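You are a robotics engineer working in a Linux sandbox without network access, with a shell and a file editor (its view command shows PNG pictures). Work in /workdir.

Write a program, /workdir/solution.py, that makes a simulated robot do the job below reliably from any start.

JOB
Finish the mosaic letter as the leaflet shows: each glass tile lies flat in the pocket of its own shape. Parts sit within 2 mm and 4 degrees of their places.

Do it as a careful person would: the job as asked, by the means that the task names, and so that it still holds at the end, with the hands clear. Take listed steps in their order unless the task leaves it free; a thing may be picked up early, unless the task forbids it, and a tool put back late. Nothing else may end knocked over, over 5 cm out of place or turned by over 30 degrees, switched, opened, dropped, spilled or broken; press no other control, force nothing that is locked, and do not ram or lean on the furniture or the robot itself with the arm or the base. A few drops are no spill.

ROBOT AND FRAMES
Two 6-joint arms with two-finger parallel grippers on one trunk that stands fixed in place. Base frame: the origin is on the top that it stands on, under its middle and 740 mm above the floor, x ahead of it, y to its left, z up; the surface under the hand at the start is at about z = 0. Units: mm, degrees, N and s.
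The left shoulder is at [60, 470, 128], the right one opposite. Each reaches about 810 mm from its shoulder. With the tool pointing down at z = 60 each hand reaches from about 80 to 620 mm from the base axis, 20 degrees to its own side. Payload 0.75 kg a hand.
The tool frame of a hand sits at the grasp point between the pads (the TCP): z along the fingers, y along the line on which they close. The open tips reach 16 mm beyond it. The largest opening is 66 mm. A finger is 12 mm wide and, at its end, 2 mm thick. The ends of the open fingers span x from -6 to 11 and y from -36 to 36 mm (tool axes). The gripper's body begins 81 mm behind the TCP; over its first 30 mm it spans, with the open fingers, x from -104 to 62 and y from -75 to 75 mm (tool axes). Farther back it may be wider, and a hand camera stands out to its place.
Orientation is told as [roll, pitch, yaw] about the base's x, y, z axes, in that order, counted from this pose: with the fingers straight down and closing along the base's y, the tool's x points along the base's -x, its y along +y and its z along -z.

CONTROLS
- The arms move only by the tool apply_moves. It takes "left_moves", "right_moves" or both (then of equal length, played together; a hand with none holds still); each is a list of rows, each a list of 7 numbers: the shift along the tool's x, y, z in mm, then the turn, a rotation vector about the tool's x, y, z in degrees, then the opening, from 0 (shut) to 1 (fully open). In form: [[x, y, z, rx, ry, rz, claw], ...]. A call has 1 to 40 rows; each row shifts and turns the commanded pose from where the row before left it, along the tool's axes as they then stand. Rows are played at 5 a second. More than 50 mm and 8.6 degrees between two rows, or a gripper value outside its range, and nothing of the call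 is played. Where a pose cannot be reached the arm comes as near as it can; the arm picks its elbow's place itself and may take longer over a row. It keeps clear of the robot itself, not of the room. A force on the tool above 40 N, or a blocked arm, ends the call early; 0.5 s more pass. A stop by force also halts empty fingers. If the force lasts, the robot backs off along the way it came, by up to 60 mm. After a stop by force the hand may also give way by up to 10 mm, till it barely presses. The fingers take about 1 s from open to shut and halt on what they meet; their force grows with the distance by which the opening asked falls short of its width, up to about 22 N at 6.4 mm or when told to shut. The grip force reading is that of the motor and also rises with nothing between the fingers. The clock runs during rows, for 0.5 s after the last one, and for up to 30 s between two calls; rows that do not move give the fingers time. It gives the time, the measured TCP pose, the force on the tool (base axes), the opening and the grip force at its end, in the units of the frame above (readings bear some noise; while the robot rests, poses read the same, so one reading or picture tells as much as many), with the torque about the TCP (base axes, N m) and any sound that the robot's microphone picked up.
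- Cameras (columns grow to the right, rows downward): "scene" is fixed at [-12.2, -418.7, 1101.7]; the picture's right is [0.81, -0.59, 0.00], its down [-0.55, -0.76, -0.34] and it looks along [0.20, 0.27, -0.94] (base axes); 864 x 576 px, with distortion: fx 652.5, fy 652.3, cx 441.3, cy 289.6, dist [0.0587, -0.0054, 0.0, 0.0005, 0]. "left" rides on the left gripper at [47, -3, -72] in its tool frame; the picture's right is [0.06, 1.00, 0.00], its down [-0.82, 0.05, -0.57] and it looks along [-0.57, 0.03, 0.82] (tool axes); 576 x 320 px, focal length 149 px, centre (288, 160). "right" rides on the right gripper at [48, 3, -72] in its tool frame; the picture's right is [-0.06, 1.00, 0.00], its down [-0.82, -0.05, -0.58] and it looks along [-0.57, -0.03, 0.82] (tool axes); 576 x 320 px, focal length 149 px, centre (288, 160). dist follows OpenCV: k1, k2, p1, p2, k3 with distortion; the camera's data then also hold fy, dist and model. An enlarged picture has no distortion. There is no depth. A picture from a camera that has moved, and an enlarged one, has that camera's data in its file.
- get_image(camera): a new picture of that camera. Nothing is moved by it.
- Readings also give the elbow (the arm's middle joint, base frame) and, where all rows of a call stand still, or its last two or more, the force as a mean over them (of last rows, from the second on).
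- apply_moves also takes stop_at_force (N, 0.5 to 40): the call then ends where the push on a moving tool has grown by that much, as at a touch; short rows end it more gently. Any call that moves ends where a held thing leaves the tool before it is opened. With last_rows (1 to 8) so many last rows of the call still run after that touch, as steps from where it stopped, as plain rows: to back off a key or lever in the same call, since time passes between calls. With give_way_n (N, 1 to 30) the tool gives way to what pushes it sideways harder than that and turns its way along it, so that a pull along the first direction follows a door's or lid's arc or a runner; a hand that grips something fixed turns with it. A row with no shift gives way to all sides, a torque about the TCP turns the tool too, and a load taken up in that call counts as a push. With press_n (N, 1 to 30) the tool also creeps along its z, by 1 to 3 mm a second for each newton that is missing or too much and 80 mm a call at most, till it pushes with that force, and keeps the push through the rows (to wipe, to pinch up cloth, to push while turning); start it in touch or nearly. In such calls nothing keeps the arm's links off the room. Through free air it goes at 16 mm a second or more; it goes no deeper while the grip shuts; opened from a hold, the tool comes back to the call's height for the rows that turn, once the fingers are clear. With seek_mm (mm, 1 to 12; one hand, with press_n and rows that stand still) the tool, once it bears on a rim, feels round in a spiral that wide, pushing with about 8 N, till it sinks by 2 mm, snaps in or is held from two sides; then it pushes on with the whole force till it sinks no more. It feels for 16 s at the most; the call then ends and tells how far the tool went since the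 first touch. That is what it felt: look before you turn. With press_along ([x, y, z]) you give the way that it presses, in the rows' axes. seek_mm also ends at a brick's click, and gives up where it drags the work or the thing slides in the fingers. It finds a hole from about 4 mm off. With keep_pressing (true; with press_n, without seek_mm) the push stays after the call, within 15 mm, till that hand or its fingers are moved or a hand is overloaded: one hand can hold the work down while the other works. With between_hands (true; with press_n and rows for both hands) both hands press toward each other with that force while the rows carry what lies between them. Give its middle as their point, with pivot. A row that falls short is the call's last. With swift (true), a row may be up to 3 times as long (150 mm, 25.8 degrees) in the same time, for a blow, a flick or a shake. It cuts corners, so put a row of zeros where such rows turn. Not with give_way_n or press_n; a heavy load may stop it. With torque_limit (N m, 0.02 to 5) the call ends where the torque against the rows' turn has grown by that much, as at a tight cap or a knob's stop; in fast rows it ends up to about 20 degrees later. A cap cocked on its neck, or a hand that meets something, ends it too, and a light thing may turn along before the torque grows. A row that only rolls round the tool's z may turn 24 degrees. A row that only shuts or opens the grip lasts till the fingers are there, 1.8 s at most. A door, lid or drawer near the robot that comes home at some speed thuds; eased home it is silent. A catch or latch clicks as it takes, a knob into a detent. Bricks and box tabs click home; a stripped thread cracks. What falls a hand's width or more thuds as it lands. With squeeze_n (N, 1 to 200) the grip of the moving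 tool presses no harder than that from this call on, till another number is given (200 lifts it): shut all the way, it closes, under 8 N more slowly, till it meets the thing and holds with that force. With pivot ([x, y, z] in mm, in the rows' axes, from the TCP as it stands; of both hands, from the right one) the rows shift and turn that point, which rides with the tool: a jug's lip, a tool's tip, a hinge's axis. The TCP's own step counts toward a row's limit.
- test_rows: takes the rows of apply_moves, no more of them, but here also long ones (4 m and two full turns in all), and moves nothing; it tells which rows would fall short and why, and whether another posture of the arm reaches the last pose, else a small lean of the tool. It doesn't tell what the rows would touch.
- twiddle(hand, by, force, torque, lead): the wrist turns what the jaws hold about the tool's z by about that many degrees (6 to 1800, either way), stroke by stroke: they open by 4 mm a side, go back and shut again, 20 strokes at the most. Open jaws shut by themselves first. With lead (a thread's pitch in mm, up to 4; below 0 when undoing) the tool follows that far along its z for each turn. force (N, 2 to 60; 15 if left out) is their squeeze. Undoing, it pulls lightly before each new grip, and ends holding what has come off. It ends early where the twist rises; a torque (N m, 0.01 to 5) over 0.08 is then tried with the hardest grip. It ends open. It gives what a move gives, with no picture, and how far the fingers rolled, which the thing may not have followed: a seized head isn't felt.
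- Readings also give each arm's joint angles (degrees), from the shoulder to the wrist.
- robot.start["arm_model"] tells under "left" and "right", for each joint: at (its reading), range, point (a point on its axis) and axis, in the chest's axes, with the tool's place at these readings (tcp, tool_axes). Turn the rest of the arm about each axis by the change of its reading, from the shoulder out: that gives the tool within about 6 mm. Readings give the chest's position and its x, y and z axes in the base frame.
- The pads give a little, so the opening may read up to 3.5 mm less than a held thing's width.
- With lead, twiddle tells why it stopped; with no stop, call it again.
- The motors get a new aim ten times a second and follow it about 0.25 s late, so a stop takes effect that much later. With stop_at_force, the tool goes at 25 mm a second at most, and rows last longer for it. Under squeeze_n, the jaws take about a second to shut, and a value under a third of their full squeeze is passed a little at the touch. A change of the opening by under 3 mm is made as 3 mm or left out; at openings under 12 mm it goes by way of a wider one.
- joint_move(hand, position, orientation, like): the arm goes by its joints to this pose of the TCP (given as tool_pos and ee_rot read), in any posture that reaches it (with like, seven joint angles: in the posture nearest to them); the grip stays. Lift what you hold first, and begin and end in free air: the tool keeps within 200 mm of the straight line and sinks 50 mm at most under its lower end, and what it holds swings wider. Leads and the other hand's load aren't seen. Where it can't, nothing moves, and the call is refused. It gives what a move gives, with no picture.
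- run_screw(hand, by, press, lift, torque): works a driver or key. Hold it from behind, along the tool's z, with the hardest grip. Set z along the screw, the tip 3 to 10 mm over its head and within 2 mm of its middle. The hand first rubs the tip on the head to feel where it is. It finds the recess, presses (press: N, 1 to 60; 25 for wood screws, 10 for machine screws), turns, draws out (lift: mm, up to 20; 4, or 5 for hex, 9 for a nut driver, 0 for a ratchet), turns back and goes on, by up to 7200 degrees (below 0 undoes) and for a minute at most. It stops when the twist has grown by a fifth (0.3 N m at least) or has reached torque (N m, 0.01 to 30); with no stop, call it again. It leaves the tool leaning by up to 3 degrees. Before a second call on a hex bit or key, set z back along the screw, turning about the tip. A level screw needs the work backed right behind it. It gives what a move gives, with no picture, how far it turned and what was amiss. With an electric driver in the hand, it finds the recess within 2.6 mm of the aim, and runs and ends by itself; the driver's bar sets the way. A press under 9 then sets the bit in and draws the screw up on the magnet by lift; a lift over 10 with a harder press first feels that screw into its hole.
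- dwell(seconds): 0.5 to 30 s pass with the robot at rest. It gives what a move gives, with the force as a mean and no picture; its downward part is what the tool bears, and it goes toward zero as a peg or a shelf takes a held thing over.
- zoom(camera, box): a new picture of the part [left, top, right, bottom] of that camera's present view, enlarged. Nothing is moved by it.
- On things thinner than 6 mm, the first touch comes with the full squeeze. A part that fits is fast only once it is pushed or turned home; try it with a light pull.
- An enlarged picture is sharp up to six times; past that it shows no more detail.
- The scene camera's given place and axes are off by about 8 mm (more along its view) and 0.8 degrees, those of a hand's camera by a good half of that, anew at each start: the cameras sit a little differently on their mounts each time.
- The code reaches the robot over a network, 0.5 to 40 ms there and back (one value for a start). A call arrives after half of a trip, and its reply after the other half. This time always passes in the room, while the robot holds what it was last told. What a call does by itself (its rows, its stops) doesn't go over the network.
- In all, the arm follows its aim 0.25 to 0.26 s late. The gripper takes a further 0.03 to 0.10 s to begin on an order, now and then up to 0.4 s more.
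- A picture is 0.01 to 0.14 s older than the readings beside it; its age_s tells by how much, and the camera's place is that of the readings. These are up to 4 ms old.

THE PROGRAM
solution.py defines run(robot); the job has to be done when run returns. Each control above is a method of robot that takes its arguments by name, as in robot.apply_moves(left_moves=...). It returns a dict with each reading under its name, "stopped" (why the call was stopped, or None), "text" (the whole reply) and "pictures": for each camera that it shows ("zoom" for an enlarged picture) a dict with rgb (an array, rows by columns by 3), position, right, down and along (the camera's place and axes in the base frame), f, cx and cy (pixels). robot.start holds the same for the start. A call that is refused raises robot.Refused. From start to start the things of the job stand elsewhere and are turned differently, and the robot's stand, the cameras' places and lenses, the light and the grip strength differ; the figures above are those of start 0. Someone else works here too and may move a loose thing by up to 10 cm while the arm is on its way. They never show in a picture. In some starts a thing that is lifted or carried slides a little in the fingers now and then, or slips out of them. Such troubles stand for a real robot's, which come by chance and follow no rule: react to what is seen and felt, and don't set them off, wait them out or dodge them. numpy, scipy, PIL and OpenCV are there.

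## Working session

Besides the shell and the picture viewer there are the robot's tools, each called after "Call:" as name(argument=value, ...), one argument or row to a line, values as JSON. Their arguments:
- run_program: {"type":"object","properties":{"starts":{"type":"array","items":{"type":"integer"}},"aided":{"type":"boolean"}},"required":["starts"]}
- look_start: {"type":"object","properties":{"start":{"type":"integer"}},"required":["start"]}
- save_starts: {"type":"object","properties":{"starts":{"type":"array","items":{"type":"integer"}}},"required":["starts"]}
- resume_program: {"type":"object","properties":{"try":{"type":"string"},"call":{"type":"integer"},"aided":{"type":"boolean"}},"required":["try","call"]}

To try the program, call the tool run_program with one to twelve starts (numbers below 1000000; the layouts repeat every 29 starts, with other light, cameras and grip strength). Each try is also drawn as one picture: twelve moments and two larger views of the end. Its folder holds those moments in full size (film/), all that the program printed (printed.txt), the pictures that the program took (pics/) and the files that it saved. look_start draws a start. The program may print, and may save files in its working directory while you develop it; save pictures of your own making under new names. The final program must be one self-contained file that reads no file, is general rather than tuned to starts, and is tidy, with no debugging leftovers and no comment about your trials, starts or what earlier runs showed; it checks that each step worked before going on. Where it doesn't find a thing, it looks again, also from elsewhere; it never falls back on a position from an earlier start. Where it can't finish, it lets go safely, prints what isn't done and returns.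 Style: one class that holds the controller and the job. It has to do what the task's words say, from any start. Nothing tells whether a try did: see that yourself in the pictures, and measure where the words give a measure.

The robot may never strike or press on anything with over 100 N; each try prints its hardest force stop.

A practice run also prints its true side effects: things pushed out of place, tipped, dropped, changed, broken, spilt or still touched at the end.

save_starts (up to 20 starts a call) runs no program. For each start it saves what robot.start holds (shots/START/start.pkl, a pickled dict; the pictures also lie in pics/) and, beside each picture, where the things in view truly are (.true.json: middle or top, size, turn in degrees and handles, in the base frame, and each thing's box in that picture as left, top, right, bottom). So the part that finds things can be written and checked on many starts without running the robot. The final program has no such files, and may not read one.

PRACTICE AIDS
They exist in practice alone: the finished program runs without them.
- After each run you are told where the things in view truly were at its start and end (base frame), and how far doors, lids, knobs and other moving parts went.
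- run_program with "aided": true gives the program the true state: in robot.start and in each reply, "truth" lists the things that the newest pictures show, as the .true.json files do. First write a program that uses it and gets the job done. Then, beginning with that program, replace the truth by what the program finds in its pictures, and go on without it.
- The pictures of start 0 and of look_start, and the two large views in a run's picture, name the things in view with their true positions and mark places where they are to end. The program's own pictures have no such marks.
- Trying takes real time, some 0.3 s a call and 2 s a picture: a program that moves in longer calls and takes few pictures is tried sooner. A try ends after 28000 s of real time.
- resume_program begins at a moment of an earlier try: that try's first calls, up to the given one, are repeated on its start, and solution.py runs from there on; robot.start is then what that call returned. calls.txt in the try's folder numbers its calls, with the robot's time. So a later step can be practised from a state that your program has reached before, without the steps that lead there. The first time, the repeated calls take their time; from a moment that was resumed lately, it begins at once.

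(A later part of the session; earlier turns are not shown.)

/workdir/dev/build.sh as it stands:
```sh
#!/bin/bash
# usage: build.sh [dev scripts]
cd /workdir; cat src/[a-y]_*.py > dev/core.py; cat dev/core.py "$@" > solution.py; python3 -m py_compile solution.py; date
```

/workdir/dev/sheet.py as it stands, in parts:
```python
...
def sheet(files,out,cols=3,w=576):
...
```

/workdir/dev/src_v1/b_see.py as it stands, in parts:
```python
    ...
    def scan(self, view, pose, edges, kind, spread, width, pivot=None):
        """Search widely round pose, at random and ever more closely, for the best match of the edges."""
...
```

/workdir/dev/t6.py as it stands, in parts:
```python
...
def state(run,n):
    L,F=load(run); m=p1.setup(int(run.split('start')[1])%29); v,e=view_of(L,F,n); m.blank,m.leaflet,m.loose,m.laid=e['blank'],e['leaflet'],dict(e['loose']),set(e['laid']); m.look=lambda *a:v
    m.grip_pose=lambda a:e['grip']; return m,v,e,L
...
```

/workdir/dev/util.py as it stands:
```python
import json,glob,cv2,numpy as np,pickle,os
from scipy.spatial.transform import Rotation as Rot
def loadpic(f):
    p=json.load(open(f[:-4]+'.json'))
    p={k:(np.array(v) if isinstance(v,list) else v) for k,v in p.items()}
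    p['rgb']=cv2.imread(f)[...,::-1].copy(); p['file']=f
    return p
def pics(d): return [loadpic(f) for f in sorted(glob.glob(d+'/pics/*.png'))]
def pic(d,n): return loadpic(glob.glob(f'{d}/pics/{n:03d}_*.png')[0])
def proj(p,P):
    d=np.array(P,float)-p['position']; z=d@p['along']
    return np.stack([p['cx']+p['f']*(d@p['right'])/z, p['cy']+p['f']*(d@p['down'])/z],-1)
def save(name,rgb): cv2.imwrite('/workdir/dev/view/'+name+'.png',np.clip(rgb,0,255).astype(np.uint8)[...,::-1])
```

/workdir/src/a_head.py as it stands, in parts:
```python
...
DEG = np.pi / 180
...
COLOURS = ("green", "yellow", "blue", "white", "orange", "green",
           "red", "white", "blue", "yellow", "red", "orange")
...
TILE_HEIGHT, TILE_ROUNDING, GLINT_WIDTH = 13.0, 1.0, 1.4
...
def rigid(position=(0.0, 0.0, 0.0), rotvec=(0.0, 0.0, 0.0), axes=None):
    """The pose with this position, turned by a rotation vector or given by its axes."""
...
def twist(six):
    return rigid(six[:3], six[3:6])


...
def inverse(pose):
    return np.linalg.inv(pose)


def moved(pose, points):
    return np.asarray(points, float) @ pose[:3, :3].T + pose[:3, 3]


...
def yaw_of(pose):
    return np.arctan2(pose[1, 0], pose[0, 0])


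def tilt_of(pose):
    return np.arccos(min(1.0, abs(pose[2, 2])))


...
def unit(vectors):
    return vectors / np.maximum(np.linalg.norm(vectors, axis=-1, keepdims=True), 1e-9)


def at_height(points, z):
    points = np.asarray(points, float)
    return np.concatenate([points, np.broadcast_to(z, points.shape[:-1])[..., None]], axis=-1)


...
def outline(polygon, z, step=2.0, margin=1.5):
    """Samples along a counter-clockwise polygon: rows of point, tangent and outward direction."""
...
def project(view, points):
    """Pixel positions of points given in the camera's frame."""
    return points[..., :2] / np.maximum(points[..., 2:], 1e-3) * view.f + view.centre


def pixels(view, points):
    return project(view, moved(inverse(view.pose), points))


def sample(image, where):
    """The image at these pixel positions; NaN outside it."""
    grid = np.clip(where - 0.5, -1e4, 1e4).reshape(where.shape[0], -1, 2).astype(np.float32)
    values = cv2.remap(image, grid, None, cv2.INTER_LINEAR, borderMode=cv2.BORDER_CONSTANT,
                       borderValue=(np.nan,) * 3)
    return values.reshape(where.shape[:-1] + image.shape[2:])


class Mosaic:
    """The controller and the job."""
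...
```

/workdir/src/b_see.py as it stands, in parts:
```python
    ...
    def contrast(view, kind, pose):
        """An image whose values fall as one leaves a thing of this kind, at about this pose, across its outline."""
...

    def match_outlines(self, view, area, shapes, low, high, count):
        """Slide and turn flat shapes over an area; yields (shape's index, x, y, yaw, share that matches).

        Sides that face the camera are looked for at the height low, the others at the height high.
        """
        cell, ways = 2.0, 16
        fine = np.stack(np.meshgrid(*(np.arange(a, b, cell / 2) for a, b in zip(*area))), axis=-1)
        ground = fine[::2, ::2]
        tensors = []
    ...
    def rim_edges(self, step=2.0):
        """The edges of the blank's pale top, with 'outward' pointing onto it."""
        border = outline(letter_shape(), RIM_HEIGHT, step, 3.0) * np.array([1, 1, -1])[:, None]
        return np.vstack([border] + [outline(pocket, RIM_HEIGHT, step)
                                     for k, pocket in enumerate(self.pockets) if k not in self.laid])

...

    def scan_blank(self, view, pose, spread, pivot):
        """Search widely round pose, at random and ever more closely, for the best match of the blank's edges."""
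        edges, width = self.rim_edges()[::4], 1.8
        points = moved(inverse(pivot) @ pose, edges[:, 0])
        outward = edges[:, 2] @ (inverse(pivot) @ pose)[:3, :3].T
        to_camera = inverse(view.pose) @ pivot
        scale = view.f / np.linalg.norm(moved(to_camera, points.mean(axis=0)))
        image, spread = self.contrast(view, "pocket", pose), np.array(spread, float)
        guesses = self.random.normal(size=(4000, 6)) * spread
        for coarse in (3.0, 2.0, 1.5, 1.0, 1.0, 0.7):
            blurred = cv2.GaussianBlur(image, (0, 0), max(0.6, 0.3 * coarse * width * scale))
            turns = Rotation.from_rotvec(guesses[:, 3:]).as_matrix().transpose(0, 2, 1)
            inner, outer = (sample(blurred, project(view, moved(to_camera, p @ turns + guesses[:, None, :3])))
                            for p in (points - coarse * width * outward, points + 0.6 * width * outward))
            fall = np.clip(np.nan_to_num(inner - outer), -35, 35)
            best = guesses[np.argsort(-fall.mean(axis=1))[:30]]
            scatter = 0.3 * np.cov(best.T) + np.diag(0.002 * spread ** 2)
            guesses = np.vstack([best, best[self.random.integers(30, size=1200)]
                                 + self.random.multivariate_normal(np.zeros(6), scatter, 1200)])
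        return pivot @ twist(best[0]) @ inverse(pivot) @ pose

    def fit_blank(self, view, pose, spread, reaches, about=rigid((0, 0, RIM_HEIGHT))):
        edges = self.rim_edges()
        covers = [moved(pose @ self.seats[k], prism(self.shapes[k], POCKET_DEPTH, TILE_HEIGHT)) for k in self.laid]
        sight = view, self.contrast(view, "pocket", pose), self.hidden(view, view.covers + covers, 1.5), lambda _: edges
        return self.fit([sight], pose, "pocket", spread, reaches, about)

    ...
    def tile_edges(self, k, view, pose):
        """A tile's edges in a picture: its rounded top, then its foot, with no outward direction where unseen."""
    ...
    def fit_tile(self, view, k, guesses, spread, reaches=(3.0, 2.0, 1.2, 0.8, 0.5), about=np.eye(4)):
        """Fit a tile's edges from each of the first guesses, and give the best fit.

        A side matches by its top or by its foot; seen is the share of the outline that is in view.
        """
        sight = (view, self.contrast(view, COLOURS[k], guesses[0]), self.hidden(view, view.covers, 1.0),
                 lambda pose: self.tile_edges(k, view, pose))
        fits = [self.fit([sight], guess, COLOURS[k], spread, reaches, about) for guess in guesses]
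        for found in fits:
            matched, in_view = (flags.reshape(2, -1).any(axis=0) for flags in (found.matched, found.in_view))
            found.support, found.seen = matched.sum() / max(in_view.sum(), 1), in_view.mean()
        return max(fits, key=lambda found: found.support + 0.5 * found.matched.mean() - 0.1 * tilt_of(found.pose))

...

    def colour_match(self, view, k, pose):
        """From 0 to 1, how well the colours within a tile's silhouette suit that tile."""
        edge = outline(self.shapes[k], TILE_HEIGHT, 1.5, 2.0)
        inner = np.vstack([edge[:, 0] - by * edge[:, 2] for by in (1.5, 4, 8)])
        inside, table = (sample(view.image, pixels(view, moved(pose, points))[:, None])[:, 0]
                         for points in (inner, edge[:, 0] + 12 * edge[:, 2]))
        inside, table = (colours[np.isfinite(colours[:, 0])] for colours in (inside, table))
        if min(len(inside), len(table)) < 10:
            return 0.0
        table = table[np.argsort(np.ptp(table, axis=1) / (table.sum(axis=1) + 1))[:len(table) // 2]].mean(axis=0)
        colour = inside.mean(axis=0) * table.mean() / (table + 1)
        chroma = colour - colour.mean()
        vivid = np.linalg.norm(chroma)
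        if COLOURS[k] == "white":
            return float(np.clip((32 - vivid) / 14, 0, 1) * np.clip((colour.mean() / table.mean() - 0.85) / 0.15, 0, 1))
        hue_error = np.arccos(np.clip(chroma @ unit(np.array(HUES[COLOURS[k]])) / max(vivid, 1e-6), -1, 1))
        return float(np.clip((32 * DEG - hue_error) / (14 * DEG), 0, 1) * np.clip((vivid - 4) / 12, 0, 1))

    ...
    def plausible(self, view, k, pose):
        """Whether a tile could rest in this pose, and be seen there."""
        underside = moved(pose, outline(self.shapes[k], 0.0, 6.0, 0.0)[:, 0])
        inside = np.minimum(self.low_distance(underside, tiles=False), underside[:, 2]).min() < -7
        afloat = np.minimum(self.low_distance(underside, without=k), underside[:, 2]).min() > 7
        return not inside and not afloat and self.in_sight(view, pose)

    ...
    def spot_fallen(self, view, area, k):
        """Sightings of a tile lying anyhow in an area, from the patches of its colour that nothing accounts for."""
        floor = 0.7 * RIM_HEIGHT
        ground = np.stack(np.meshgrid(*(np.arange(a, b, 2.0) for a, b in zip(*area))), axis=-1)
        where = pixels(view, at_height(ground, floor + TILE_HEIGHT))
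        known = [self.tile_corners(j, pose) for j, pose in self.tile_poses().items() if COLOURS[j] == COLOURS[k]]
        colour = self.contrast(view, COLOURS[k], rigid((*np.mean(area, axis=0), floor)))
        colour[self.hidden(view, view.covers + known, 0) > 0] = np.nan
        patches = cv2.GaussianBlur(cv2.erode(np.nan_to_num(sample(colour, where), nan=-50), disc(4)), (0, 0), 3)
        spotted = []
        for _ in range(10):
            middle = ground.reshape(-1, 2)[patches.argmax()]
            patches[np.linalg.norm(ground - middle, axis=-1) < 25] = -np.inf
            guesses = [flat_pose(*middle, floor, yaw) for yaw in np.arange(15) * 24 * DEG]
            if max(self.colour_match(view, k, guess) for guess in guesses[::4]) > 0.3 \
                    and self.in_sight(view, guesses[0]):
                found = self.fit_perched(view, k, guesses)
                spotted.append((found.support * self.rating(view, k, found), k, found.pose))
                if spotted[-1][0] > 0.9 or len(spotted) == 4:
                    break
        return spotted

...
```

```bash
cd /workdir; cat dev/dbg.py; cat dev/s3.py; cat dev/t6.py; cat dev/p1.py; cat dev/st.py; cat dev/z1.py; cat dev/show.py; ls runs | tail -20
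```

```text
import pickle, time, traceback
def mm(v,n=1): return '['+' '.join('%.*f'%(n,x) for x in v)+']'
def six(v): return mm(np.r_[v[:3],np.degrees(v[3:6])])
class Dev(Mosaic):
    def __init__(self,robot):
        super().__init__(robot); self.log=[]; self.n=0; self.t0=time.time(); self.f=open('log.txt','w')
    def say(self,*a): print('%4.0f'%self.reading['time'],*a,file=self.f,flush=True)
    def dump(self): pickle.dump(self.log,open('log.pkl','wb')); pickle.dump([{k:v for k,v in vars(a).items() if k!='lens'} for a in self.arms],open('arms.pkl','wb'))
    def look(self,arm,points=None):
        v=super().look(arm,points); v.n=self.n; self.n+=1
        self.log.append(dict(ev='look',n=v.n,cam=arm.name if arm else 'scene',pose=v.pose,covers=list(v.covers),blank=self.blank,leaflet=self.leaflet,loose=dict(self.loose),laid=set(self.laid),
            grip=self.grip_pose(arm) if arm else None,opening=self.opening(arm) if arm else None,load=(arm.load.tile,arm.load.pose) if arm and arm.load else None))
        return v
    quiet=0
    def note(self,v,kind,start,r,edges):
        if self.quiet: return
        self.log.append(dict(ev='fit',n=getattr(v,'n',-1),kind=kind,start=start,pose=r.pose,m=int(r.support*100),v=100,edges=edges))
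        self.say('   fit #%d'%getattr(v,'n',-1),kind,'s%.2f n%d'%(r.support,r.matched.sum()),'z %.1f tilt %.1f'%(r.pose[2,3],tilt_of(r.pose)/DEG),'d',six(untwist(inverse(start)@r.pose)))
    def fit(self,sights,pose,kind,*a,**k):
        r=super().fit(sights,pose,kind,*a,**k)
        if kind in('pocket','finger'): self.note(sights[0][0],kind,pose,r,sights[0][3](r.pose))
        return r
    def fit_tile(self,v,k,pose,*a,**kw):
        r=super().fit_tile(v,k,pose,*a,**kw); e=self.tile_edges(k,v,r.pose); self.note(v,COLOURS[k],pose[0],r,e[np.abs(e[:,2]).sum(1)>0]); self.last=r; return r
    def fit_perched(self,v,k,pose):
        self.quiet+=1; r=super().fit_perched(v,k,pose); self.quiet-=1
        e=self.tile_edges(k,v,r.pose); self.note(v,'perched '+COLOURS[k],pose[0],r,e[np.abs(e[:,2]).sum(1)>0]); self.last=r; return r
    def spots(self,f,v,area,*a):
        self.quiet+=1; t=time.time(); r=f(v,area,*a); self.quiet-=1
        for s,k,p in r:
            if s>(.4 if a else .77): self.log.append(dict(ev='fit',n=v.n,kind=COLOURS[k],start=p,pose=p,m=int(s*100),v=k,edges=outline(self.shapes[k],13.)))
        self.say('  spot #%d'%v.n,mm((np.array(area[0])+area[1])/2,0),'FALLEN' if a else '',*['%d:%.2f(%.0f,%.0f%s)'%(k,s,*p[:2,3],',%.0f,t%.0f'%(p[2,3],tilt_of(p)/DEG) if a else '') for s,k,p in r if s>.68 or a],'%.0fs'%(time.time()-t)); return r
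    def spot_tiles(self,*a): return self.spots(super().spot_tiles,*a)
    def spot_fallen(self,*a): return self.spots(super().spot_fallen,*a)
    def play(self,arm,aims):
        q0=self.joints(arm)
        try: super().play(arm,aims)
        finally: self.log.append(dict(ev='play',arm=arm.name,q0=q0,aims=np.array(aims),q=self.joints(arm),lead=arm.lead.copy(),gap=arm.gap,force=self.reading[arm.name+'_ft_force'],t=self.reading['time']))
    nn=0
    def nudge(self,arm,joints,change):
        super().nudge(arm,joints,change); self.nn+=1
        self.log.append(dict(ev='nudge',arm=arm.name,q0=joints,change=change,q=self.joints(arm)))
    def steer(self,arm,goal,*a,**k):
        e0=offset(goal,self.grip_pose(arm)); self.nn=0; r=super().steer(arm,goal,*a,**k)
        self.say('   steer',six(e0),'->',self.nn,r,six(offset(goal,self.grip_pose(arm))) if self.nn else ''); return r
    def lower(self,arm,goal,b):
        r=super().lower(arm,goal,b); self.say('   LOWER' if b==2.5 else '   lower',six(offset(self.grip_pose(arm),goal)),'F',self.reading[arm.name+'_ft_force']); return r
    def check_load(self,arm,v,load,*a):
        super().check_load(arm,v,load,*a)
        self.say('   load',six(untwist(load.pose@load.grasp.pose)),'open %.1f/%.1f'%(self.opening(arm),load.grasp.width))
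    def sight_seat(self,*a):
        self.seat=super().sight_seat(*a); return self.seat
    def seen_seated(self,arm,k):
        r=super().seen_seated(arm,k); s=self.blank@self.seats[k] if self.seat is None else self.seat
        a=moved(inverse(s)@self.last.pose,at_height(self.shapes[k],0))-at_height(self.shapes[k],0)
        self.say('   SEATED',k,r,'s%.2f z %.1f..%.1f xy %.1f'%(self.last.support,a[:,2].min(),a[:,2].max(),np.abs(a[:,:2]).max()),'noseat' if self.seat is None else ''); return r
    def plan(self,k):
        t=time.time(); r=super().plan(k)
        self.say('PLAN',k,COLOURS[k],mm(self.loose[k][:3,3],0),*(['NONE'] if r is None else [r[0].name,'lean %.0f'%(tilt_of(r[1].pose)/DEG),'cost %.1f'%r[1].cost,'' if r[2] is None else '-> '+mm(r[2][:2,3],0)]),'(%.0fs; real %.0f)'%(time.time()-t,time.time()-self.t0)); return r
    def plan_drag(self,k):
        r=super().plan_drag(k); self.say('DRAG',k,r[0].name,'lean %.0f'%(tilt_of(r[1])/DEG),mm(r[2],0)); return r
    def find_tiles(self,w,f=None):
        self.say('FIND',w); super().find_tiles(w,f); self.say('FOUND missing',self.missing())
    def recover(self,k):
        self.say('RECOVER',k,*[mm(self.grip_pose(a)[:3,3],0) for a in self.arms if not a.parked]); super().recover(k)
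    def prepare(self):
        super().prepare(); self.say('PREPARED blank',mm(self.blank[:2,3]),'leaflet',mm((self.leaflet@rigid((96.5,0,0)))[:2,3]),'%.0f'%(yaw_of(self.leaflet)/DEG))
_T=Trouble.__init__
def main(m,f=None):
    def init(self,*a): _T(self,*a); m.say('TROUBLE',*a)
    Trouble.__init__=init
    try: (f or m.run)()
    except Exception: traceback.print_exc(); m.say('CRASH',traceback.format_exc())
    m.say('END real %.0f'%(time.time()-m.t0),m.turns); m.dump()
def run(robot): main(Dev(robot))
from show import *
import p1,time
def state(run,n):
    L,F=load(run); m=p1.setup(int(run.split('start')[1])%29); v,e=view_of(L,F,n); m.blank,m.leaflet,m.loose,m.laid=e['blank'],e['leaflet'],dict(e['loose']),set(e['laid']); m.look=lambda *a:v
    m.grip_pose=lambda a:e['grip']; return m,v,e,L
if __name__=='__main__':
    m,v,e,L=state('018_start27',36); t=time.time()
    for s,k,p in m.spot_fallen(v,(np.array([181,-77])-160,np.array([181,-77])+160),0): print(s,p[:3,3].round(1),tilt_of(p)/DEG,time.time()-t)
    for k in (3,4,1): t=time.time(); print(k,[(round(s,2),p[:3,3].round()) for s,k,p in m.spot_fallen(v,(np.array([181,-77])-160,np.array([181,-77])+160),k)],time.time()-t)
from util import *; from core import *
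import time,sys,re
class Fake:
    def test_rows(self,**k): return {'text':'every row is in reach'}
def setup(s):
    r=Fake(); r.start=pickle.load(open(f'../shots/{s}/start.pkl','rb')); m=Mosaic(r); m.allowed=lambda *a:True
    for a in m.arms: a.aim=m.joints(a)
    T=[];
    for c in('scene','left','right'):
        for t in json.load(open(f'../shots/{s}/pics/000_{c}.true.json'))['things']:
            if not any(t['centre']==u['centre'] for u in T): T.append(t)
    B=[t for t in T if t['name'].startswith('mosaic')][0]; L=[t for t in T if t['name']=='leaflet'][0]
    m.blank=flat_pose(*B['centre'][:2],0,0); m.leaflet=flat_pose(*L['centre'][:2],0,(L['yaw']+90)*DEG)@rigid((-96.5,0,0))
    sizes=np.array([np.ptp(sh,axis=0)[::-1] for sh in m.shapes])
    for t in T:
        if t['name']=='glass tile':
            d=np.linalg.norm(sizes-t['size'][:2],axis=1)
            for k in m.loose: d[k]+=1.5
            k=int(d.argmin()); sh=m.shapes[k]
            m.loose[k]=flat_pose(*t['centre'][:2],0,(t['yaw']+90)*DEG)@rigid((*-(sh.min(0)+sh.max(0))/2,0))
    return m
if __name__=='__main__':
  for s in map(int,sys.argv[1:]):
    m=setup(s); out=[]; t0=time.time()
    for k in range(12):
        o='%d'%k
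        for it in range(3):
            if k not in m.loose: o+='?'; break
            p=m.plan(k,it>0)
            if p is None: o+='!!!(%.0f,%.0f)'%tuple(m.loose[k][:2,3]); break
            arm,g,spot=p; lean=round(tilt_of(g.pose)/DEG); o+=arm.name[0].upper()+('~%d'%lean if lean else '')
            if spot is None: break
            m.loose[k]=spot; o+='>'
        m.loose.pop(k,None); m.laid.add(k); out.append(o)
    print(s,m.blank[:2,3],*out,'%.0fs'%(time.time()-t0),flush=True)
import sys,glob,re,numpy as np
Z=[];low=[];nn=[];S=[];loads=[]
for d in sorted(sum([glob.glob('/workdir/runs/%s_start*'%a) for a in sys.argv[1:]],[])):
    seq=''; prev=None
    for l in open(d+'/log.txt'):
        if 'LOWER' in l:
            v=[float(x) for x in l.split('[')[1].split(']')[0].split()]; low.append(v[2]); seq+='+' if v[2]<2.2 else '-'; nn.append(prev)
        if 'steer' in l: m=re.search(r'-> (\d+) (\w+)',l); prev=(int(m[1]),m[2]=='True')
        if 'SEATED' in l:
            m=re.search(r'SEATED (\d+) (\w+) s([\d.]+) z (\S+)\.\.(\S+) xy (\S+)',l); r=[float(m[i]) for i in(3,4,5,6)]; S.append(r)
            if m[2]!='True' or r[0]<.7 or max(-r[1],r[2])>1.8 or r[3]>2.2 or 'noseat' in l: print('   ',d[14:],l.strip())
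    print(d[14:],seq,[l.strip() for l in open(d+'/log.txt') if ' END ' in l])
low=np.array(low); S=np.array(S); nn=np.array(nn)
print('plunges',len(low),'ok %.2f'%(low<2.2).mean(),'nudges %.1f'%nn[:,0].mean(),'arrived %.2f'%nn[:,1].mean(),'ok|arrived %.2f'%(low<2.2)[nn[:,1]>0].mean(),np.histogram(low,np.arange(-3,5.1,.5))[0])
print('seated pct 1/10/50/90/99',np.percentile(S,[1,10,50,90,99],axis=0).T.round(2).tolist())
from show import *
# crop round the tile: raw | first fit | contrast
ims=[]
for a in sys.argv[1:]:
    if '_' in a: L,F=load(a); continue
    n=int(a); v,e=view_of(L,F,n); f=[l for l in L if l['ev']=='fit' and l['n']==n and l['kind'] in COLOURS][0]
    P=pixels(v,moved(f['pose'],f['edges'][:,0])); c=(P.min(0)+P.max(0))/2; h=np.ptp(P,axis=0).max()*.62; z=190/h
    M=np.array([[z,0,190-c[0]*z],[0,z,190-c[1]*z]]); w=lambda im:cv2.warpAffine(im,M,(380,380),flags=cv2.INTER_CUBIC)
    raw=w(v.image[...,::-1].astype(np.uint8)); con=Mosaic.contrast(v,f['kind'],f['pose']); con=w(cv2.cvtColor(cv2.normalize(con,None,0,255,cv2.NORM_MINMAX).astype(np.uint8),cv2.COLOR_GRAY2BGR))
    for p in (P-.5)@M[:,:2].T+M[:,2]: cv2.circle(con,(int(p[0]*4),int(p[1]*4)),4,(255,0,255),-1,cv2.LINE_AA,2)
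    cv2.putText(raw,'#%d %d'%(n,f['m']),(4,16),0,.5,(0,255,255),1); ims+=[raw,con]
sheet(ims,'view/s.png',4,380)
import sys; sys.path.insert(0,'/workdir/dev')
from util import *; from core import *; from sheet import sheet
def load(run):
    d=sorted(glob.glob(f'/workdir/runs/{run}'))[-1]; L=pickle.load(open(d+'/log.pkl','rb')); F=sorted(glob.glob(d+'/pics/*zoom.png')); return L,F
def view_of(L,F,n):
    e=[l for l in L if l['ev']=='look' and l['n']==n][0]; p=loadpic(F[n]); v=Mosaic.make_view(p); v.pose=e['pose']; v.covers=list(e['covers']); v.n=n; return v,e
def draw(L,F,n,W=760,marks=True):
    v,e=view_of(L,F,n); z=W/v.image.shape[1]; im=cv2.resize(v.image[...,::-1].astype(np.uint8),None,fx=z,fy=z,interpolation=cv2.INTER_CUBIC)
    fits=[l for l in L if l['ev']=='fit' and l['n']==n and l['edges'] is not None]
    for l in fits if marks else []:
        for p in pixels(v,moved(l['pose'],l['edges'][:,0]))*z-.5:
            if np.abs(p).max()<5000: cv2.circle(im,(int(p[0]*4),int(p[1]*4)),4,(255,0,255) if l['kind']!='pocket' else (255,255,0),-1,cv2.LINE_AA,2)
    cv2.putText(im,'#%d %s '%(n,e['cam'])+' '.join('%d/%d'%(l['m'],l['v']) for l in fits[:4]),(4,16),0,.5,(0,255,255),1)
    return im
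if __name__=='__main__':
    cols=int(sys.argv[1]); W=1520//cols; ims=[]
    for a in sys.argv[2:]:
        if '_' in a: L,F=load(a)
        else: ims.append(draw(L,F,int(a.rstrip('r')),W,not a.endswith('r')))
    sheet(ims,'/workdir/dev/view/s.png',cols,W)
011_start3
012_start1
012_start10
012_start12
012_start3
013_start12
013_start3
014_start3
015_start1
015_start10
015_start12
015_start3
016_start12
017_start12
018_start1
018_start10
018_start23
018_start25
018_start27
018_start3
```

```bash
cd /workdir; bash dev/build.sh dev/dbg.py dev/s3.py; cd dev; sed -i 's/p=m.plan(k,it>0)/m.turns[k]+=1; p=m.plan(k)/' p1.py; (timeout 550 python3 p1.py $(seq 0 2 28) > /tmp/pa.txt &) ; timeout 550 python3 p1.py $(seq 1 2 27) > /tmp/pb.txt; sleep 20; sort -n /tmp/pa.txt /tmp/pb.txt
```

```text
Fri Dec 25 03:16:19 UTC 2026
0 [ 302. -110.] 0R 1L 2L 3L 4R 5L 6R 7R 8L>R 9R~12 10L>R 11R 5s
1 [252. -10.] 0L 1L 2R 3L 4R 5L 6R 7R 8L 9L>L~12 10L>R 11? 5s
2 [302.  90.] 0R>L 1L 2R>L 3L 4R>L 5L 6R 7R 8L 9L 10L 11R 7s
3 [302.  90.] 0R>L 1L 2L 3L 4R>L 5L 6R 7R 8L 9L 10L 11L 6s
4 [302. -10.] 0R>L 1L 2L 3L 4R 5L~12 6R 7R 8L~12 9L>R 10L>R 11R 7s
5 [252.  40.] 0R>L 1L 2R>L 3L 4R 5L 6R 7R 8L 9L 10L 11R 5s
6 [302. -10.] 0R>L 1L 2R~12 3L 4R 5L 6R 7R 8L~12 9L>R 10L>R 11R 7s
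7 [302.  90.] 0R>L 1L 2R>L 3L 4R>L 5L 6R 7R 8L 9L 10L 11R 7s
8 [302. 140.] 0R>L 1L 2R>L 3L 4R>L 5L 6R~12 7R~12 8L 9L 10L 11R>L 9s
9 [302. -10.] 0R>L 1L 2R~12 3L 4R 5L 6R 7R 8L~12 9L>R 10L>R 11R~12 7s
10 [302.  90.] 0R>L 1L 2R>L 3L 4R>L 5L 6R 7R 8L 9L 10L 11R 8s
11 [252. -60.] 0R 1L 2R 3L 4R 5L 6R 7R 8L>R 9L>R 10L>R 11R 7s
12 [302. -10.] 0R>L 1L 2R~12 3L 4R 5L 6R 7R 8L~12 9L>R 10L>R 11R 8s
13 [302.  90.] 0R>L 1L 2R>L 3L 4R>L 5L 6R 7R 8L 9L 10L 11R 8s
14 [302. 140.] 0R>L 1L 2L~12 3L 4R>L 5L 6R~12 7R~12 8L 9L 10L 11L 6s
15 [302.  40.] 0R>L 1L 2R>L 3L 4R~12 5L 6R 7R 8L 9L 10L~12 11R 6s
16 [ 302. -110.] 0R 1L 2R 3L 4R 5R 6? 7R 8R 9L>R 10L>R 11R 6s
17 [302.  90.] 0R>L 1L 2R>L 3L 4L~12 5L 6R 7R 8L 9L 10L 11R 6s
18 [252. 140.] 0L 1L 2R>L 3L 4R>L 5L 6R~12 7R~12 8L 9L 10L 11L 7s
19 [302. -10.] 0R>L 1L 2R~12 3L 4R 5L 6R 7R 8L~12 9L>R 10L>R 11R 8s
20 [302.  90.] 0R>L 1L 2R>L 3L 4R>L 5L 6R 7R 8L 9L 10? 11R 8s
21 [302. -10.] 0R>L 1L 2R~12 3L 4R 5L 6R 7R 8L~12 9L>R 10L>R 11R 8s
22 [302. -10.] 0R>L 1L 2R~12 3L 4R 5L 6R 7R 8L~12 9L>R 10L>R 11R 8s
23 [302.  90.] 0R>L 1L 2R>L 3L 4R~12>L 5L 6R 7R 8L 9L 10L 11R 8s
24 [252. -10.] 0R>L 1L 2R 3L 4R 5L 6R 7R~12 8L 9L>R 10L>R 11R 9s
25 [ 302. -110.] 0R 1L 2R 3L 4R 5R 6R 7R 8L>R 9L>R 10L>R 11R 8s
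26 [302. -10.] 0R>L 1L 2R~12 3L 4R 5L 6R 7R 8L~12 9L>R 10R 11R 7s
27 [302. -10.] 0R>L 1L 2R~12 3L 4R 5L 6R 7R 8L~12 9L>R 10R~12 11R 7s
28 [302.  40.] 0R>L 1L 2R>L 3L 4L 5L 6R 7R 8L 9L 10L~12 11R 6s
```

```bash
cd /workdir/dev; python3 show.py 1 018_start27 36r; grep -n "#36" ../runs/018_start27/log.txt | head; ls ../runs/018_start27 ../runs/018_start27/pics | head -40
```

```text
54: 158   spot #36 [181 -77]  0s
55: 158   spot #36 [181 -77] PERCHED [0, 2, 4] 1s
../runs/018_start27:
calls.txt
film
film.png
log.pkl
log.txt
pics
printed.txt
solution.py

../runs/018_start27/pics:
000_left.json
000_left.png
000_right.json
000_right.png
000_scene.json
000_scene.png
003_zoom.json
003_zoom.png
004_zoom.json
004_zoom.png
006_zoom.json
006_zoom.png
008_zoom.json
008_zoom.png
010_zoom.json
010_zoom.png
013_zoom.json
013_zoom.png
015_zoom.json
015_zoom.png
018_zoom.json
018_zoom.png
020_zoom.json
020_zoom.png
023_zoom.json
023_zoom.png
025_zoom.json
025_zoom.png
027_zoom.json
```

View /workdir/dev/view/s.png

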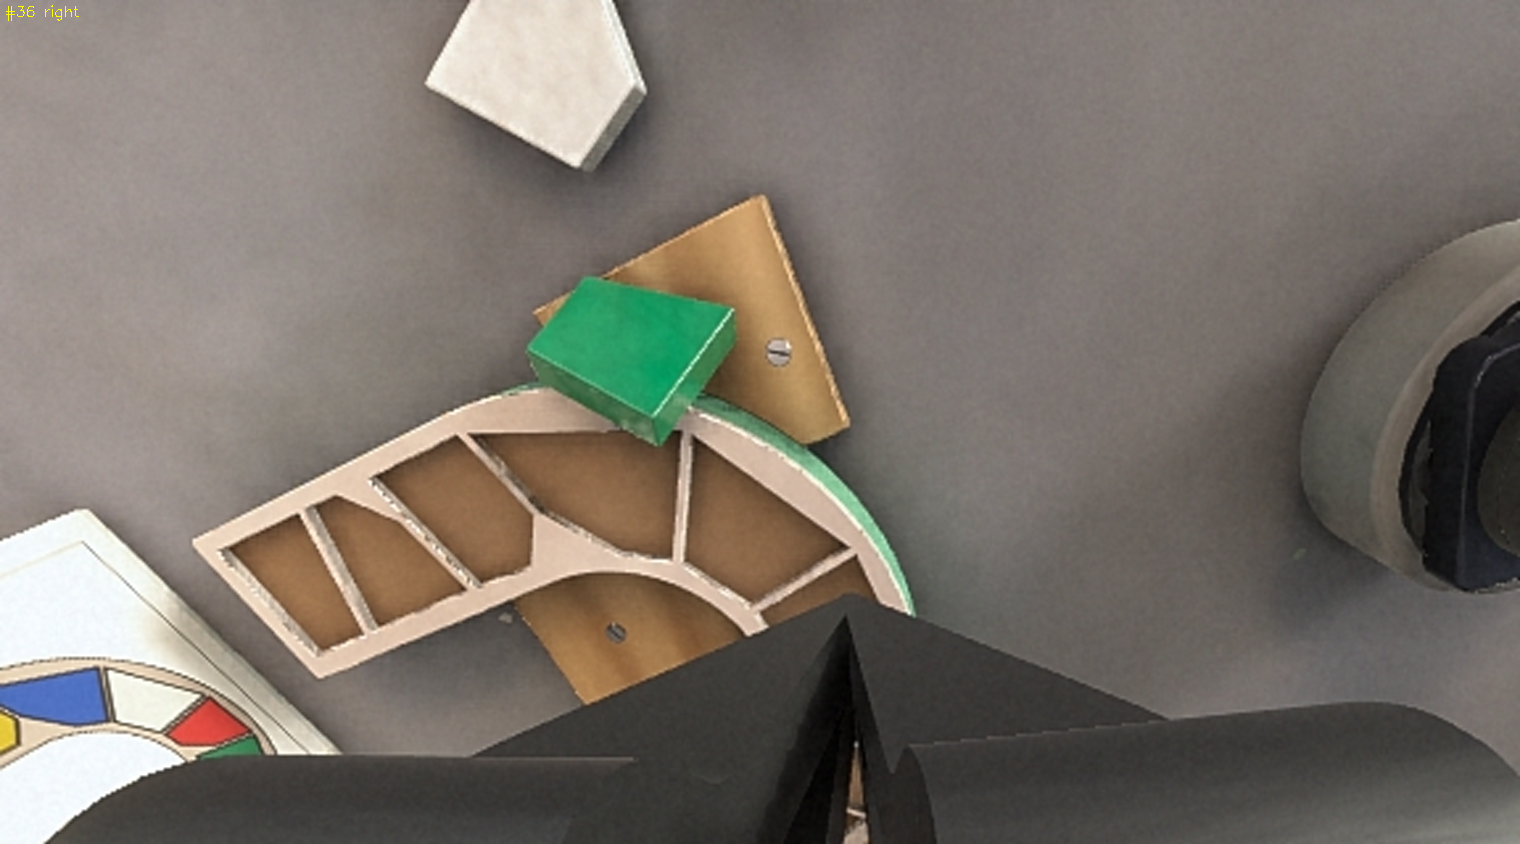

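```bash
cd /workdir; python3 - <<'E'
import re
s=open('src/b_see.py').read()
a=s.index('    def scan_blank('); b=s.index('    def fit_blank(')
s=s[:a]+'''    def scan_blank(self, view, pose, spread, pivot):
        return self.scan(view, self.contrast(view, "pocket", pose), self.rim_edges()[None, ::4], pose, spread, pivot)

'''+s[b:]
a=s.index('    def match_outlines(')
s=s[:a]+'''    def scan(self, view, image, edges, pose, spread, pivot, count=1200):
        """Search widely round pose, at random and ever more closely, for the best match of a thing's outline.

        edges come in layers, of which the one that lies outermost in the picture counts; spread is about pivot.
        """
        to_pivot, to_camera, width = inverse(pivot) @ pose, inverse(view.pose) @ pivot, 1.8
        points, outward = moved(to_pivot, edges[:, :, 0]).reshape(-1, 3), edges[:, :, 2].reshape(-1, 3)
        outward = width * outward @ to_pivot[:3, :3].T
        scale = view.f / np.linalg.norm(moved(to_camera, points.mean(axis=0)))
        guesses = self.random.normal(size=(3 * count, 6)) * spread
        for coarse in (3.0, 2.0, 1.5, 1.0, 1.0, 0.7):
            blurred = cv2.GaussianBlur(image, (0, 0), max(0.6, 0.3 * coarse * width * scale))
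            turns = Rotation.from_rotvec(guesses[:, 3:]).as_matrix().transpose(0, 2, 1)
            inner, outer = (sample(blurred, project(view, moved(to_camera, p @ turns + guesses[:, None, :3])))
                            .reshape(len(guesses), len(edges), -1).min(axis=1)
                            for p in (points - coarse * outward, points + 0.6 * outward))
            fall = np.clip(np.nan_to_num(inner - outer), -35, 35)
            best = guesses[np.argsort(-fall.mean(axis=1))[:30]]
            scatter = 0.3 * np.cov(best.T) + np.diag(0.002 * np.square(spread))
            guesses = np.vstack([best, best[self.random.integers(30, size=count)]
                                 + self.random.multivariate_normal(np.zeros(6), scatter, count)])
        return pivot @ twist(best[0]) @ to_pivot

'''+s[a:]
a=s.index('        return max(fits, key=lambda found: found.support + 0.5'); b=s.index('    def colour_match(')
s=s[:a]+'''            found.merit = found.support + 0.5 * found.matched.mean() - 0.1 * tilt_of(found.pose)
        return max(fits, key=lambda found: found.merit)

    def fit_perched(self, view, k, guesses):
        """Fit a tile that may lean on something, at any tilt and height, from each of these guesses."""
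        image, middle = self.contrast(view, COLOURS[k], guesses[0]), rigid((0, 0, TILE_HEIGHT / 2))
        edges = np.array([outline(self.shapes[k], z, 6.0, 3.0) for z in (0.5, TILE_HEIGHT - 0.5)])
        fits = []
        for guess in guesses:
            pivot = rigid((guess @ middle)[:3, 3])
            ray = unit(view.pose[:3, 3] - pivot[:3, 3])
            pivot = pivot @ rigid(rotvec=np.cross((0, 0, 1), ray))
            pose = self.scan(view, image, edges, guess, (4, 4, 12, 0.3, 0.3, 0.25), pivot, 500)
            fits.append(self.fit_tile(view, k, [pose], (10, 10, 10, 0.3, 0.3, 0.3), about=middle))
        return max(fits, key=lambda found: found.merit + self.plausible(view, k, found.pose))

'''+s[b:]
s=s.replace('np.arange(15) * 24 * DEG]','np.arange(12) * 30 * DEG]')
open('src/b_see.py','w').write(s)
E
bash dev/build.sh dev/dbg.py dev/s3.py; cd dev; python3 t6.py
```

```text
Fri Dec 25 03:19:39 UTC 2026
0.7904761904761904 [ 246.8 -108.    24. ] 38.41066364326757 0.48804235458374023
3 [(np.float64(0.04), array([ 342., -202.,   12.])), (np.float64(0.0), array([ 314., -191.,   22.])), (np.float64(0.13), array([ 331., -143.,   35.])), (np.float64(0.22), array([ 318., -133.,   37.]))] 1.695371150970459
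4 [(np.float64(0.42), array([310., -97.,  40.])), (np.float64(0.38), array([224., -56.,  40.])), (np.float64(0.5), array([264., -89.,  44.])), (np.float64(0.38), array([308., -56.,  23.]))] 1.6897039413452148
1 [(np.float64(0.37), array([302., -97.,  44.])), (np.float64(0.17), array([225., -66.,  48.])), (np.float64(0.25), array([267., -89.,  48.])), (np.float64(0.33), array([297., -39.,  38.]))] 1.7110140323638916
```

```bash
cd /workdir/dev; cat > t7.py <<'E'
from t6 import *
def dr(m,v,k,p,h=.75):
    E=m.tile_edges(k,v,p); E=E[np.abs(E[:,2]).sum(1)>0]; P=pixels(v,moved(p,E[:,0])); c=(P.min(0)+P.max(0))/2; z=190/(np.ptp(P,axis=0).max()*h)
    M=np.array([[z,0,190-c[0]*z],[0,z,190-c[1]*z]]); w=lambda im:cv2.warpAffine(im,M,(380,380),flags=cv2.INTER_CUBIC)
    raw=w(v.image[...,::-1].astype(np.uint8)); con=Mosaic.contrast(v,COLOURS[k],p); con=w(cv2.cvtColor(cv2.normalize(con,None,0,255,cv2.NORM_MINMAX).astype(np.uint8),cv2.COLOR_GRAY2BGR))
    for q in (P-.5)@M[:,:2].T+M[:,2]: cv2.circle(con,(int(q[0]*4),int(q[1]*4)),4,(255,0,255),-1,cv2.LINE_AA,2)
    return [raw,con]
if __name__=='__main__':
  m,v,e,L=state('018_start27',36); ims=[]
  for i in range(4):
    R=m.spot_fallen(v,(np.array([181,-77])-160,np.array([181,-77])+160),0); s,k,p=max(R,key=lambda r:r[0]); f=m.fit_tile(v,0,[p],(1,1,1,.01,.01,.01),(.5,))
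    print(s,moved(p,(0,0,6.5)).round(1),tilt_of(p)/DEG,f.support,f.seen,m.colour_match(v,0,p)); ims+=dr(m,v,0,p)
  sheet(ims,'view/s.png',4,380)
E
python3 t7.py
```

```text
0.7904761904761904 [ 245.5 -111.8   29.1] 38.41066364326757 0.7904761904761904 1.0 1.0
0.7714285714285715 [ 245.3 -111.8   30.3] 38.94219748144497 0.7619047619047619 1.0 1.0
0.580952380952381 [ 240.4 -113.4   33.1] 65.73505664603832 0.5714285714285714 1.0 1.0
0.780952380952381 [ 240.6 -115.5   31.6] 73.10864843833507 0.8095238095238095 1.0 1.0
```

View /workdir/dev/view/s.png

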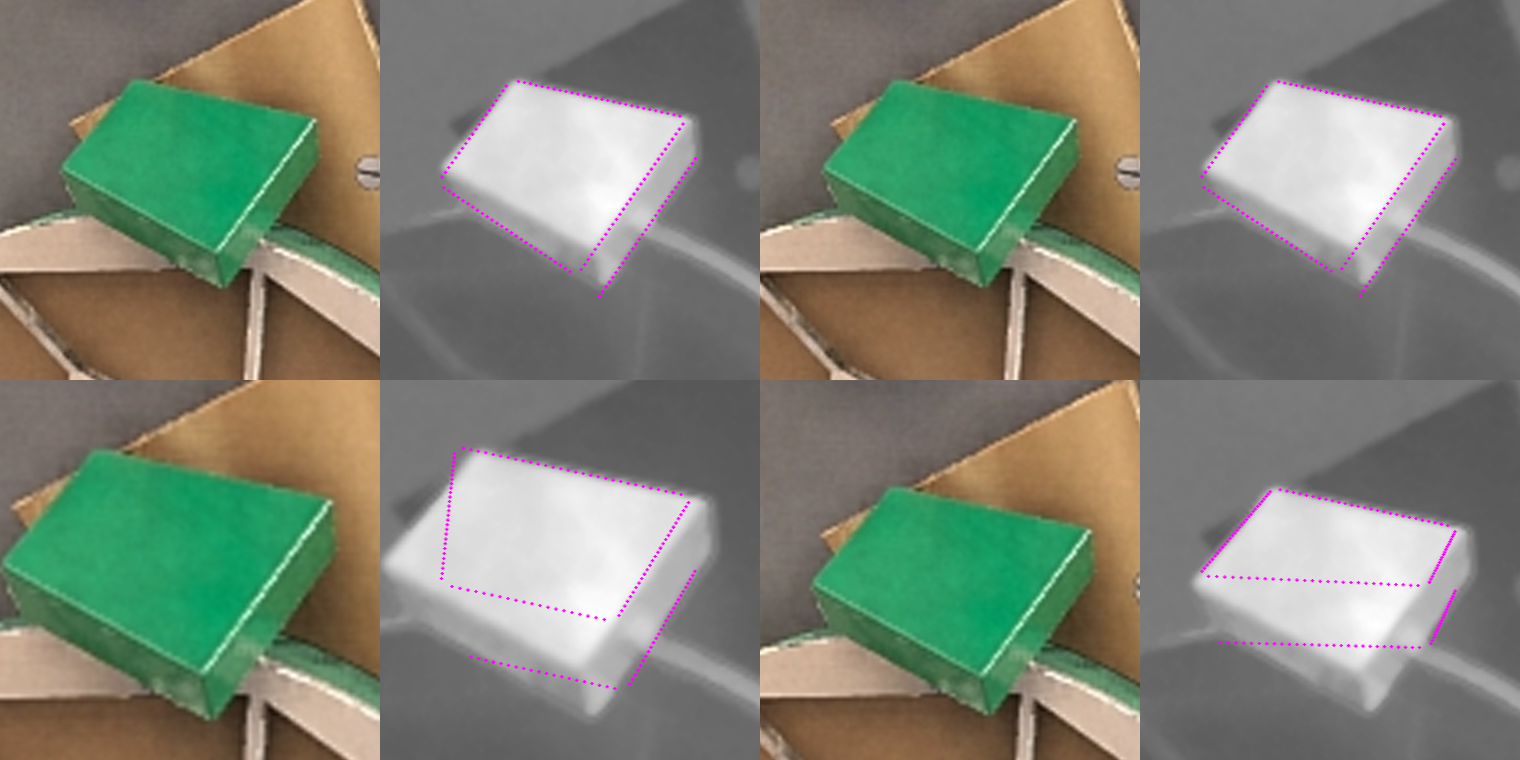

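```bash
cd /workdir/dev; cat > t8.py <<'E'
from t7 import *
m,v,e,L=state('018_start27',36); z=1520/v.image.shape[1]
sh=m.shapes[0]; print(sh.round(1), v.image.shape, v.f, v.pose[:3,3])
ip=np.array([(528,350),(657,417),(733,310),(585,278),(659,444),(736,338)])/z
op=np.vstack([at_height(sh,12.5),at_height(sh[1:3],0)])
K=np.array([[v.f,0,v.centre[0]],[0,v.f,v.centre[1]],[0,0,1]])
ok,r,t=cv2.solvePnP(op,ip,K,None,flags=cv2.SOLVEPNP_SQPNP); P=v.pose@rigid(t.ravel(),r.ravel())
print(moved(P,(0,0,6.5)),tilt_of(P)/DEG,yaw_of(P)/DEG,(pixels(v,moved(P,op))-ip).round(1))
f=m.fit_tile(v,0,[P],(10,10,10,.3,.3,.3),about=rigid((0,0,6.5))); print(f.support,f.merit,moved(f.pose,(0,0,6.5)),tilt_of(f.pose)/DEG,m.plausible(v,0,f.pose))
ims=dr(m,v,0,P)+dr(m,v,0,f.pose)
sheet(ims,'view/s.png',4,380)
E
python3 t8.py; grep -n -A3 -i "glass tile" ../runs/018_start27/printed.txt | head -5
```

```text
[[ 19.2 -21.7]
 [ 19.2  18.9]
 [-26.3  18.9]
 [-11.  -21.7]] (320, 576, 3) 271.6 [ 170.62401033 -109.62201597  270.93284168]
[ 245.27348975 -112.57126243   22.25740599] 48.70906325304137 30.112682705467705 [[ 0.2 -0.2]
 [-0.7  0. ]
 [-0.1 -0.9]
 [ 0.4 -0.3]
 [ 0.8  0.5]
 [-0.6  0.8]]
0.9809523809523809 1.2225801520480173 [ 246.0489032  -112.82660997   20.85536134] 48.45086106143747 False
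```

View /workdir/dev/view/s.png

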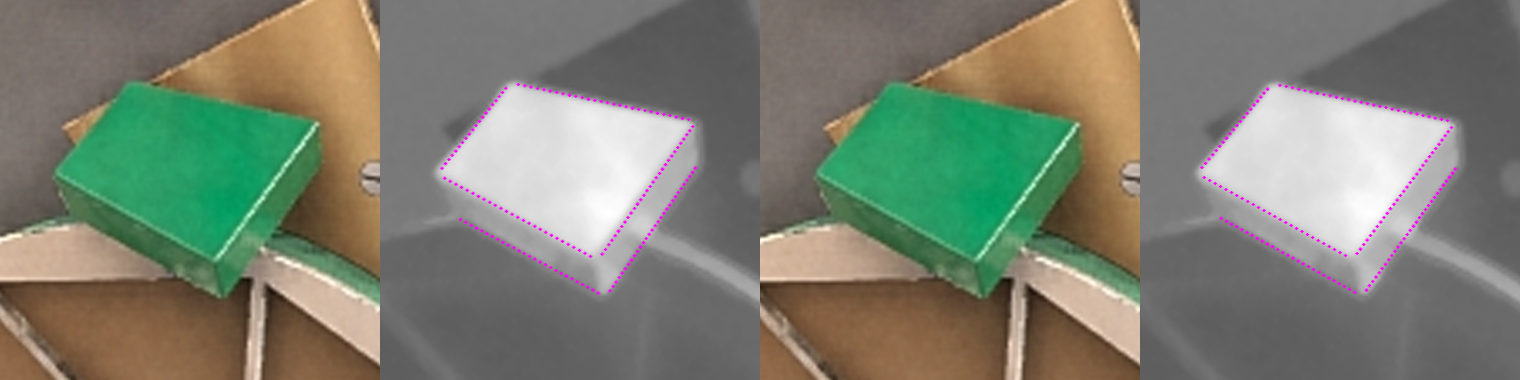

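```bash
cd /workdir; python3 - <<'E'
s=open('src/b_see.py').read()
s=s.replace('(4, 4, 12, 0.3, 0.3, 0.25), pivot, 500)','(3, 3, 10, 0.45, 0.45, 0.25), pivot)')
s=s.replace('def scan(self, view, image, edges, pose, spread, pivot, count=1200):','def scan(self, view, image, edges, pose, spread, pivot):')
s=s.replace('to_pivot, to_camera, width = inverse(pivot) @ pose, inverse(view.pose) @ pivot, 1.8','to_pivot, to_camera, width, count = inverse(pivot) @ pose, inverse(view.pose) @ pivot, 1.8, 1200')
s=s.replace('underside[:, 2]).min() < -7','underside[:, 2]).min() < -11').replace('underside[:, 2]).min() > 7','underside[:, 2]).min() > 9')
open('src/b_see.py','w').write(s)
E
bash dev/build.sh dev/dbg.py dev/s3.py; cd dev; sed -i 's/range(4)/range(8)/' t7.py; time python3 t7.py
```

```text
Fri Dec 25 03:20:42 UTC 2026
0.9809523809523809 [ 245.6 -112.8   22.4] 48.96047061450718 0.9809523809523809 1.0 1.0
0.9809523809523809 [ 245.7 -112.8   22.1] 48.85808003516785 0.9809523809523809 1.0 1.0
0.8 [ 240.7 -115.5   31.2] 73.15022991369521 0.7904761904761904 1.0 1.0
0.7523809523809524 [ 241.3 -115.1   34. ] 69.54625920352814 0.7523809523809524 1.0 1.0
0.6476190476190476 [ 240.  -113.2   40.2] 63.9111696450382 0.6476190476190476 1.0 1.0
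0.9714285714285714 [ 245.7 -112.8   22. ] 48.84208378249293 0.9714285714285714 1.0 1.0
0.6476190476190476 [ 240.  -113.2   40.5] 64.0022931706479 0.6476190476190476 1.0 1.0
0.9714285714285714 [ 245.7 -112.8   22. ] 48.82477306241659 0.9714285714285714 1.0 1.0
real	0m7.193s
user	0m7.056s
sys	0m0.430s
```

```bash
cd /workdir; python3 - <<'E'
s=open('src/b_see.py').read()
s=s.replace('''        edges = np.array([outline(self.shapes[k], z, 6.0, 3.0) for z in (0.5, TILE_HEIGHT - 0.5)])
''','''        edges = np.array([outline(self.shapes[k], z, 6.0, 3.0) for z in (0.5, TILE_HEIGHT - 0.5)])
        # The shaded sides are to count as much as the top.
        inside, outside = (np.median(np.nan_to_num(sample(image, pixels(view, moved(guesses[0], edges[:, :, 0] * by)))))
                           for by in ((0.3, 0.3, 1), (2, 2, 1)))
        image = np.minimum(image, max((inside + outside) / 2, outside + 15))
''')
open('src/b_see.py','w').write(s)
E
bash dev/build.sh dev/dbg.py dev/s3.py; cd dev; time python3 t7.py
```

```text
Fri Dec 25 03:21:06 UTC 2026
0.9714285714285714 [ 245.8 -112.8   22. ] 48.81650156058306 0.9714285714285714 1.0 1.0
0.5904761904761905 [ 238.2 -112.3   44.6] 45.73540188749767 0.6 1.0 1.0
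0.9809523809523809 [ 245.7 -112.8   22. ] 48.83976399612712 0.9714285714285714 1.0 1.0
0.9714285714285714 [ 245.7 -112.8   22. ] 48.82219857042263 0.9714285714285714 1.0 1.0
0.8285714285714286 [ 243.6 -111.6   35.4] 42.10629266791338 0.8380952380952381 1.0 1.0
0.6476190476190476 [ 240.  -113.2   40.4] 63.94892433433376 0.6571428571428571 1.0 1.0
0.9714285714285714 [ 245.7 -112.8   22. ] 48.81968965152784 0.9714285714285714 1.0 1.0
0.9714285714285714 [ 245.7 -112.8   22. ] 48.83957819916723 0.9714285714285714 1.0 1.0
real	0m6.898s
user	0m6.741s
sys	0m0.471s
```

```bash
cd /workdir/dev; cat > t9.py <<'E'
from t7 import *
m,v,e,L=state('018_start27',36)
sc=m.scan; ft=m.fit_tile
def scan(view,image,edges,pose,*a):
    r=sc(view,image,edges,pose,*a)
    def score(P):
        f=lambda by:sample(image,pixels(view,moved(P,edges[:,:,0]+by*edges[:,:,2]))).min(0)
        return np.clip(f(-1.26)-f(1.08),-35,35).mean()
    print('guess',pose[:3,3].round(),round(yaw_of(pose)/DEG),'->',moved(r,(0,0,6.5)).round(),round(tilt_of(r)/DEG),round(yaw_of(r)/DEG),'%.1f'%score(r),end=' '); return r
def fit(*a,**k):
    r=ft(*a,**k); print('fit %.2f %.2f'%(r.support,r.merit),round(tilt_of(r.pose)/DEG)); return r
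m.scan=scan; m.fit_tile=fit
for i in range(2): m.spot_fallen(v,(np.array([181,-77])-160,np.array([181,-77])+160),0)[0]; print()
E
python3 t9.py | head -40
```

```text
guess [ 243. -113.   22.] 0 -> [ 242. -113.   31.] 47 30 31.9 fit 0.97 1.20 49
guess [ 243. -113.   22.] 30 -> [ 242. -113.   32.] 51 29 31.6 fit 0.97 1.20 49
guess [ 243. -113.   22.] 60 -> [ 242. -113.   32.] 48 29 32.0 fit 0.97 1.20 49
guess [ 243. -113.   22.] 90 -> [ 242. -113.   32.] 50 29 31.8 fit 0.97 1.20 49
guess [ 243. -113.   22.] 120 -> [ 235. -114.   56.] 71 150 23.2 fit 0.69 0.73 75
guess [ 243. -113.   22.] 150 -> [ 237. -113.   45.] 66 150 22.3 fit 0.43 0.49 62
guess [ 243. -113.   22.] 180 -> [ 248. -113.   22.] 38 -154 20.5 fit 0.68 0.80 50
guess [ 243. -113.   22.] -150 -> [ 248. -114.   23.] 30 -158 19.7 fit 0.51 0.60 28
guess [ 243. -113.   22.] -120 -> [ 246. -114.   27.] 45 -153 20.8 fit 0.67 0.78 50
guess [ 243. -113.   22.] -90 -> [ 239. -112.   50.] 51 -59 18.6 fit 0.60 0.67 51
guess [ 243. -113.   22.] -60 -> [ 237. -112.   48.] 48 -71 22.5 fit 0.63 0.70 50
guess [ 243. -113.   22.] -30 -> [ 244. -112.   27.] 46 30 31.3 fit 0.98 1.22 49

guess [ 243. -113.   22.] 0 -> [ 243. -112.   30.] 48 28 31.2 fit 0.97 1.21 49
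guess [ 243. -113.   22.] 30 -> [ 242. -113.   32.] 49 29 31.9 fit 0.97 1.21 49
guess [ 243. -113.   22.] 60 -> [ 243. -112.   29.] 49 30 31.6 fit 0.98 1.22 49
guess [ 243. -113.   22.] 90 -> [ 244. -113.   27.] 43 27 29.2 fit 0.98 1.22 49
guess [ 243. -113.   22.] 120 -> [ 237. -113.   44.] 67 150 23.0 fit 0.57 0.60 67
guess [ 243. -113.   22.] 150 -> [ 241. -111.   35.] 55 -155 23.6 fit 0.46 0.48 54
guess [ 243. -113.   22.] 180 -> [ 245. -114.   30.] 49 -152 20.7 fit 0.66 0.77 50
guess [ 243. -113.   22.] -150 -> [ 249. -114.   21.] 29 -158 20.1 fit 0.50 0.61 18
guess [ 243. -113.   22.] -120 -> [ 246. -114.   27.] 43 -154 20.7 fit 0.68 0.80 50
guess [ 243. -113.   22.] -90 -> [ 241. -112.   44.] 48 -64 19.0 fit 0.57 0.63 48
guess [ 243. -113.   22.] -60 -> [ 237. -112.   46.] 43 -73 19.4 fit 0.59 0.66 46
guess [ 243. -113.   22.] -30 -> [ 242. -111.   29.] 10 38 23.4 fit 0.61 0.75 7
```

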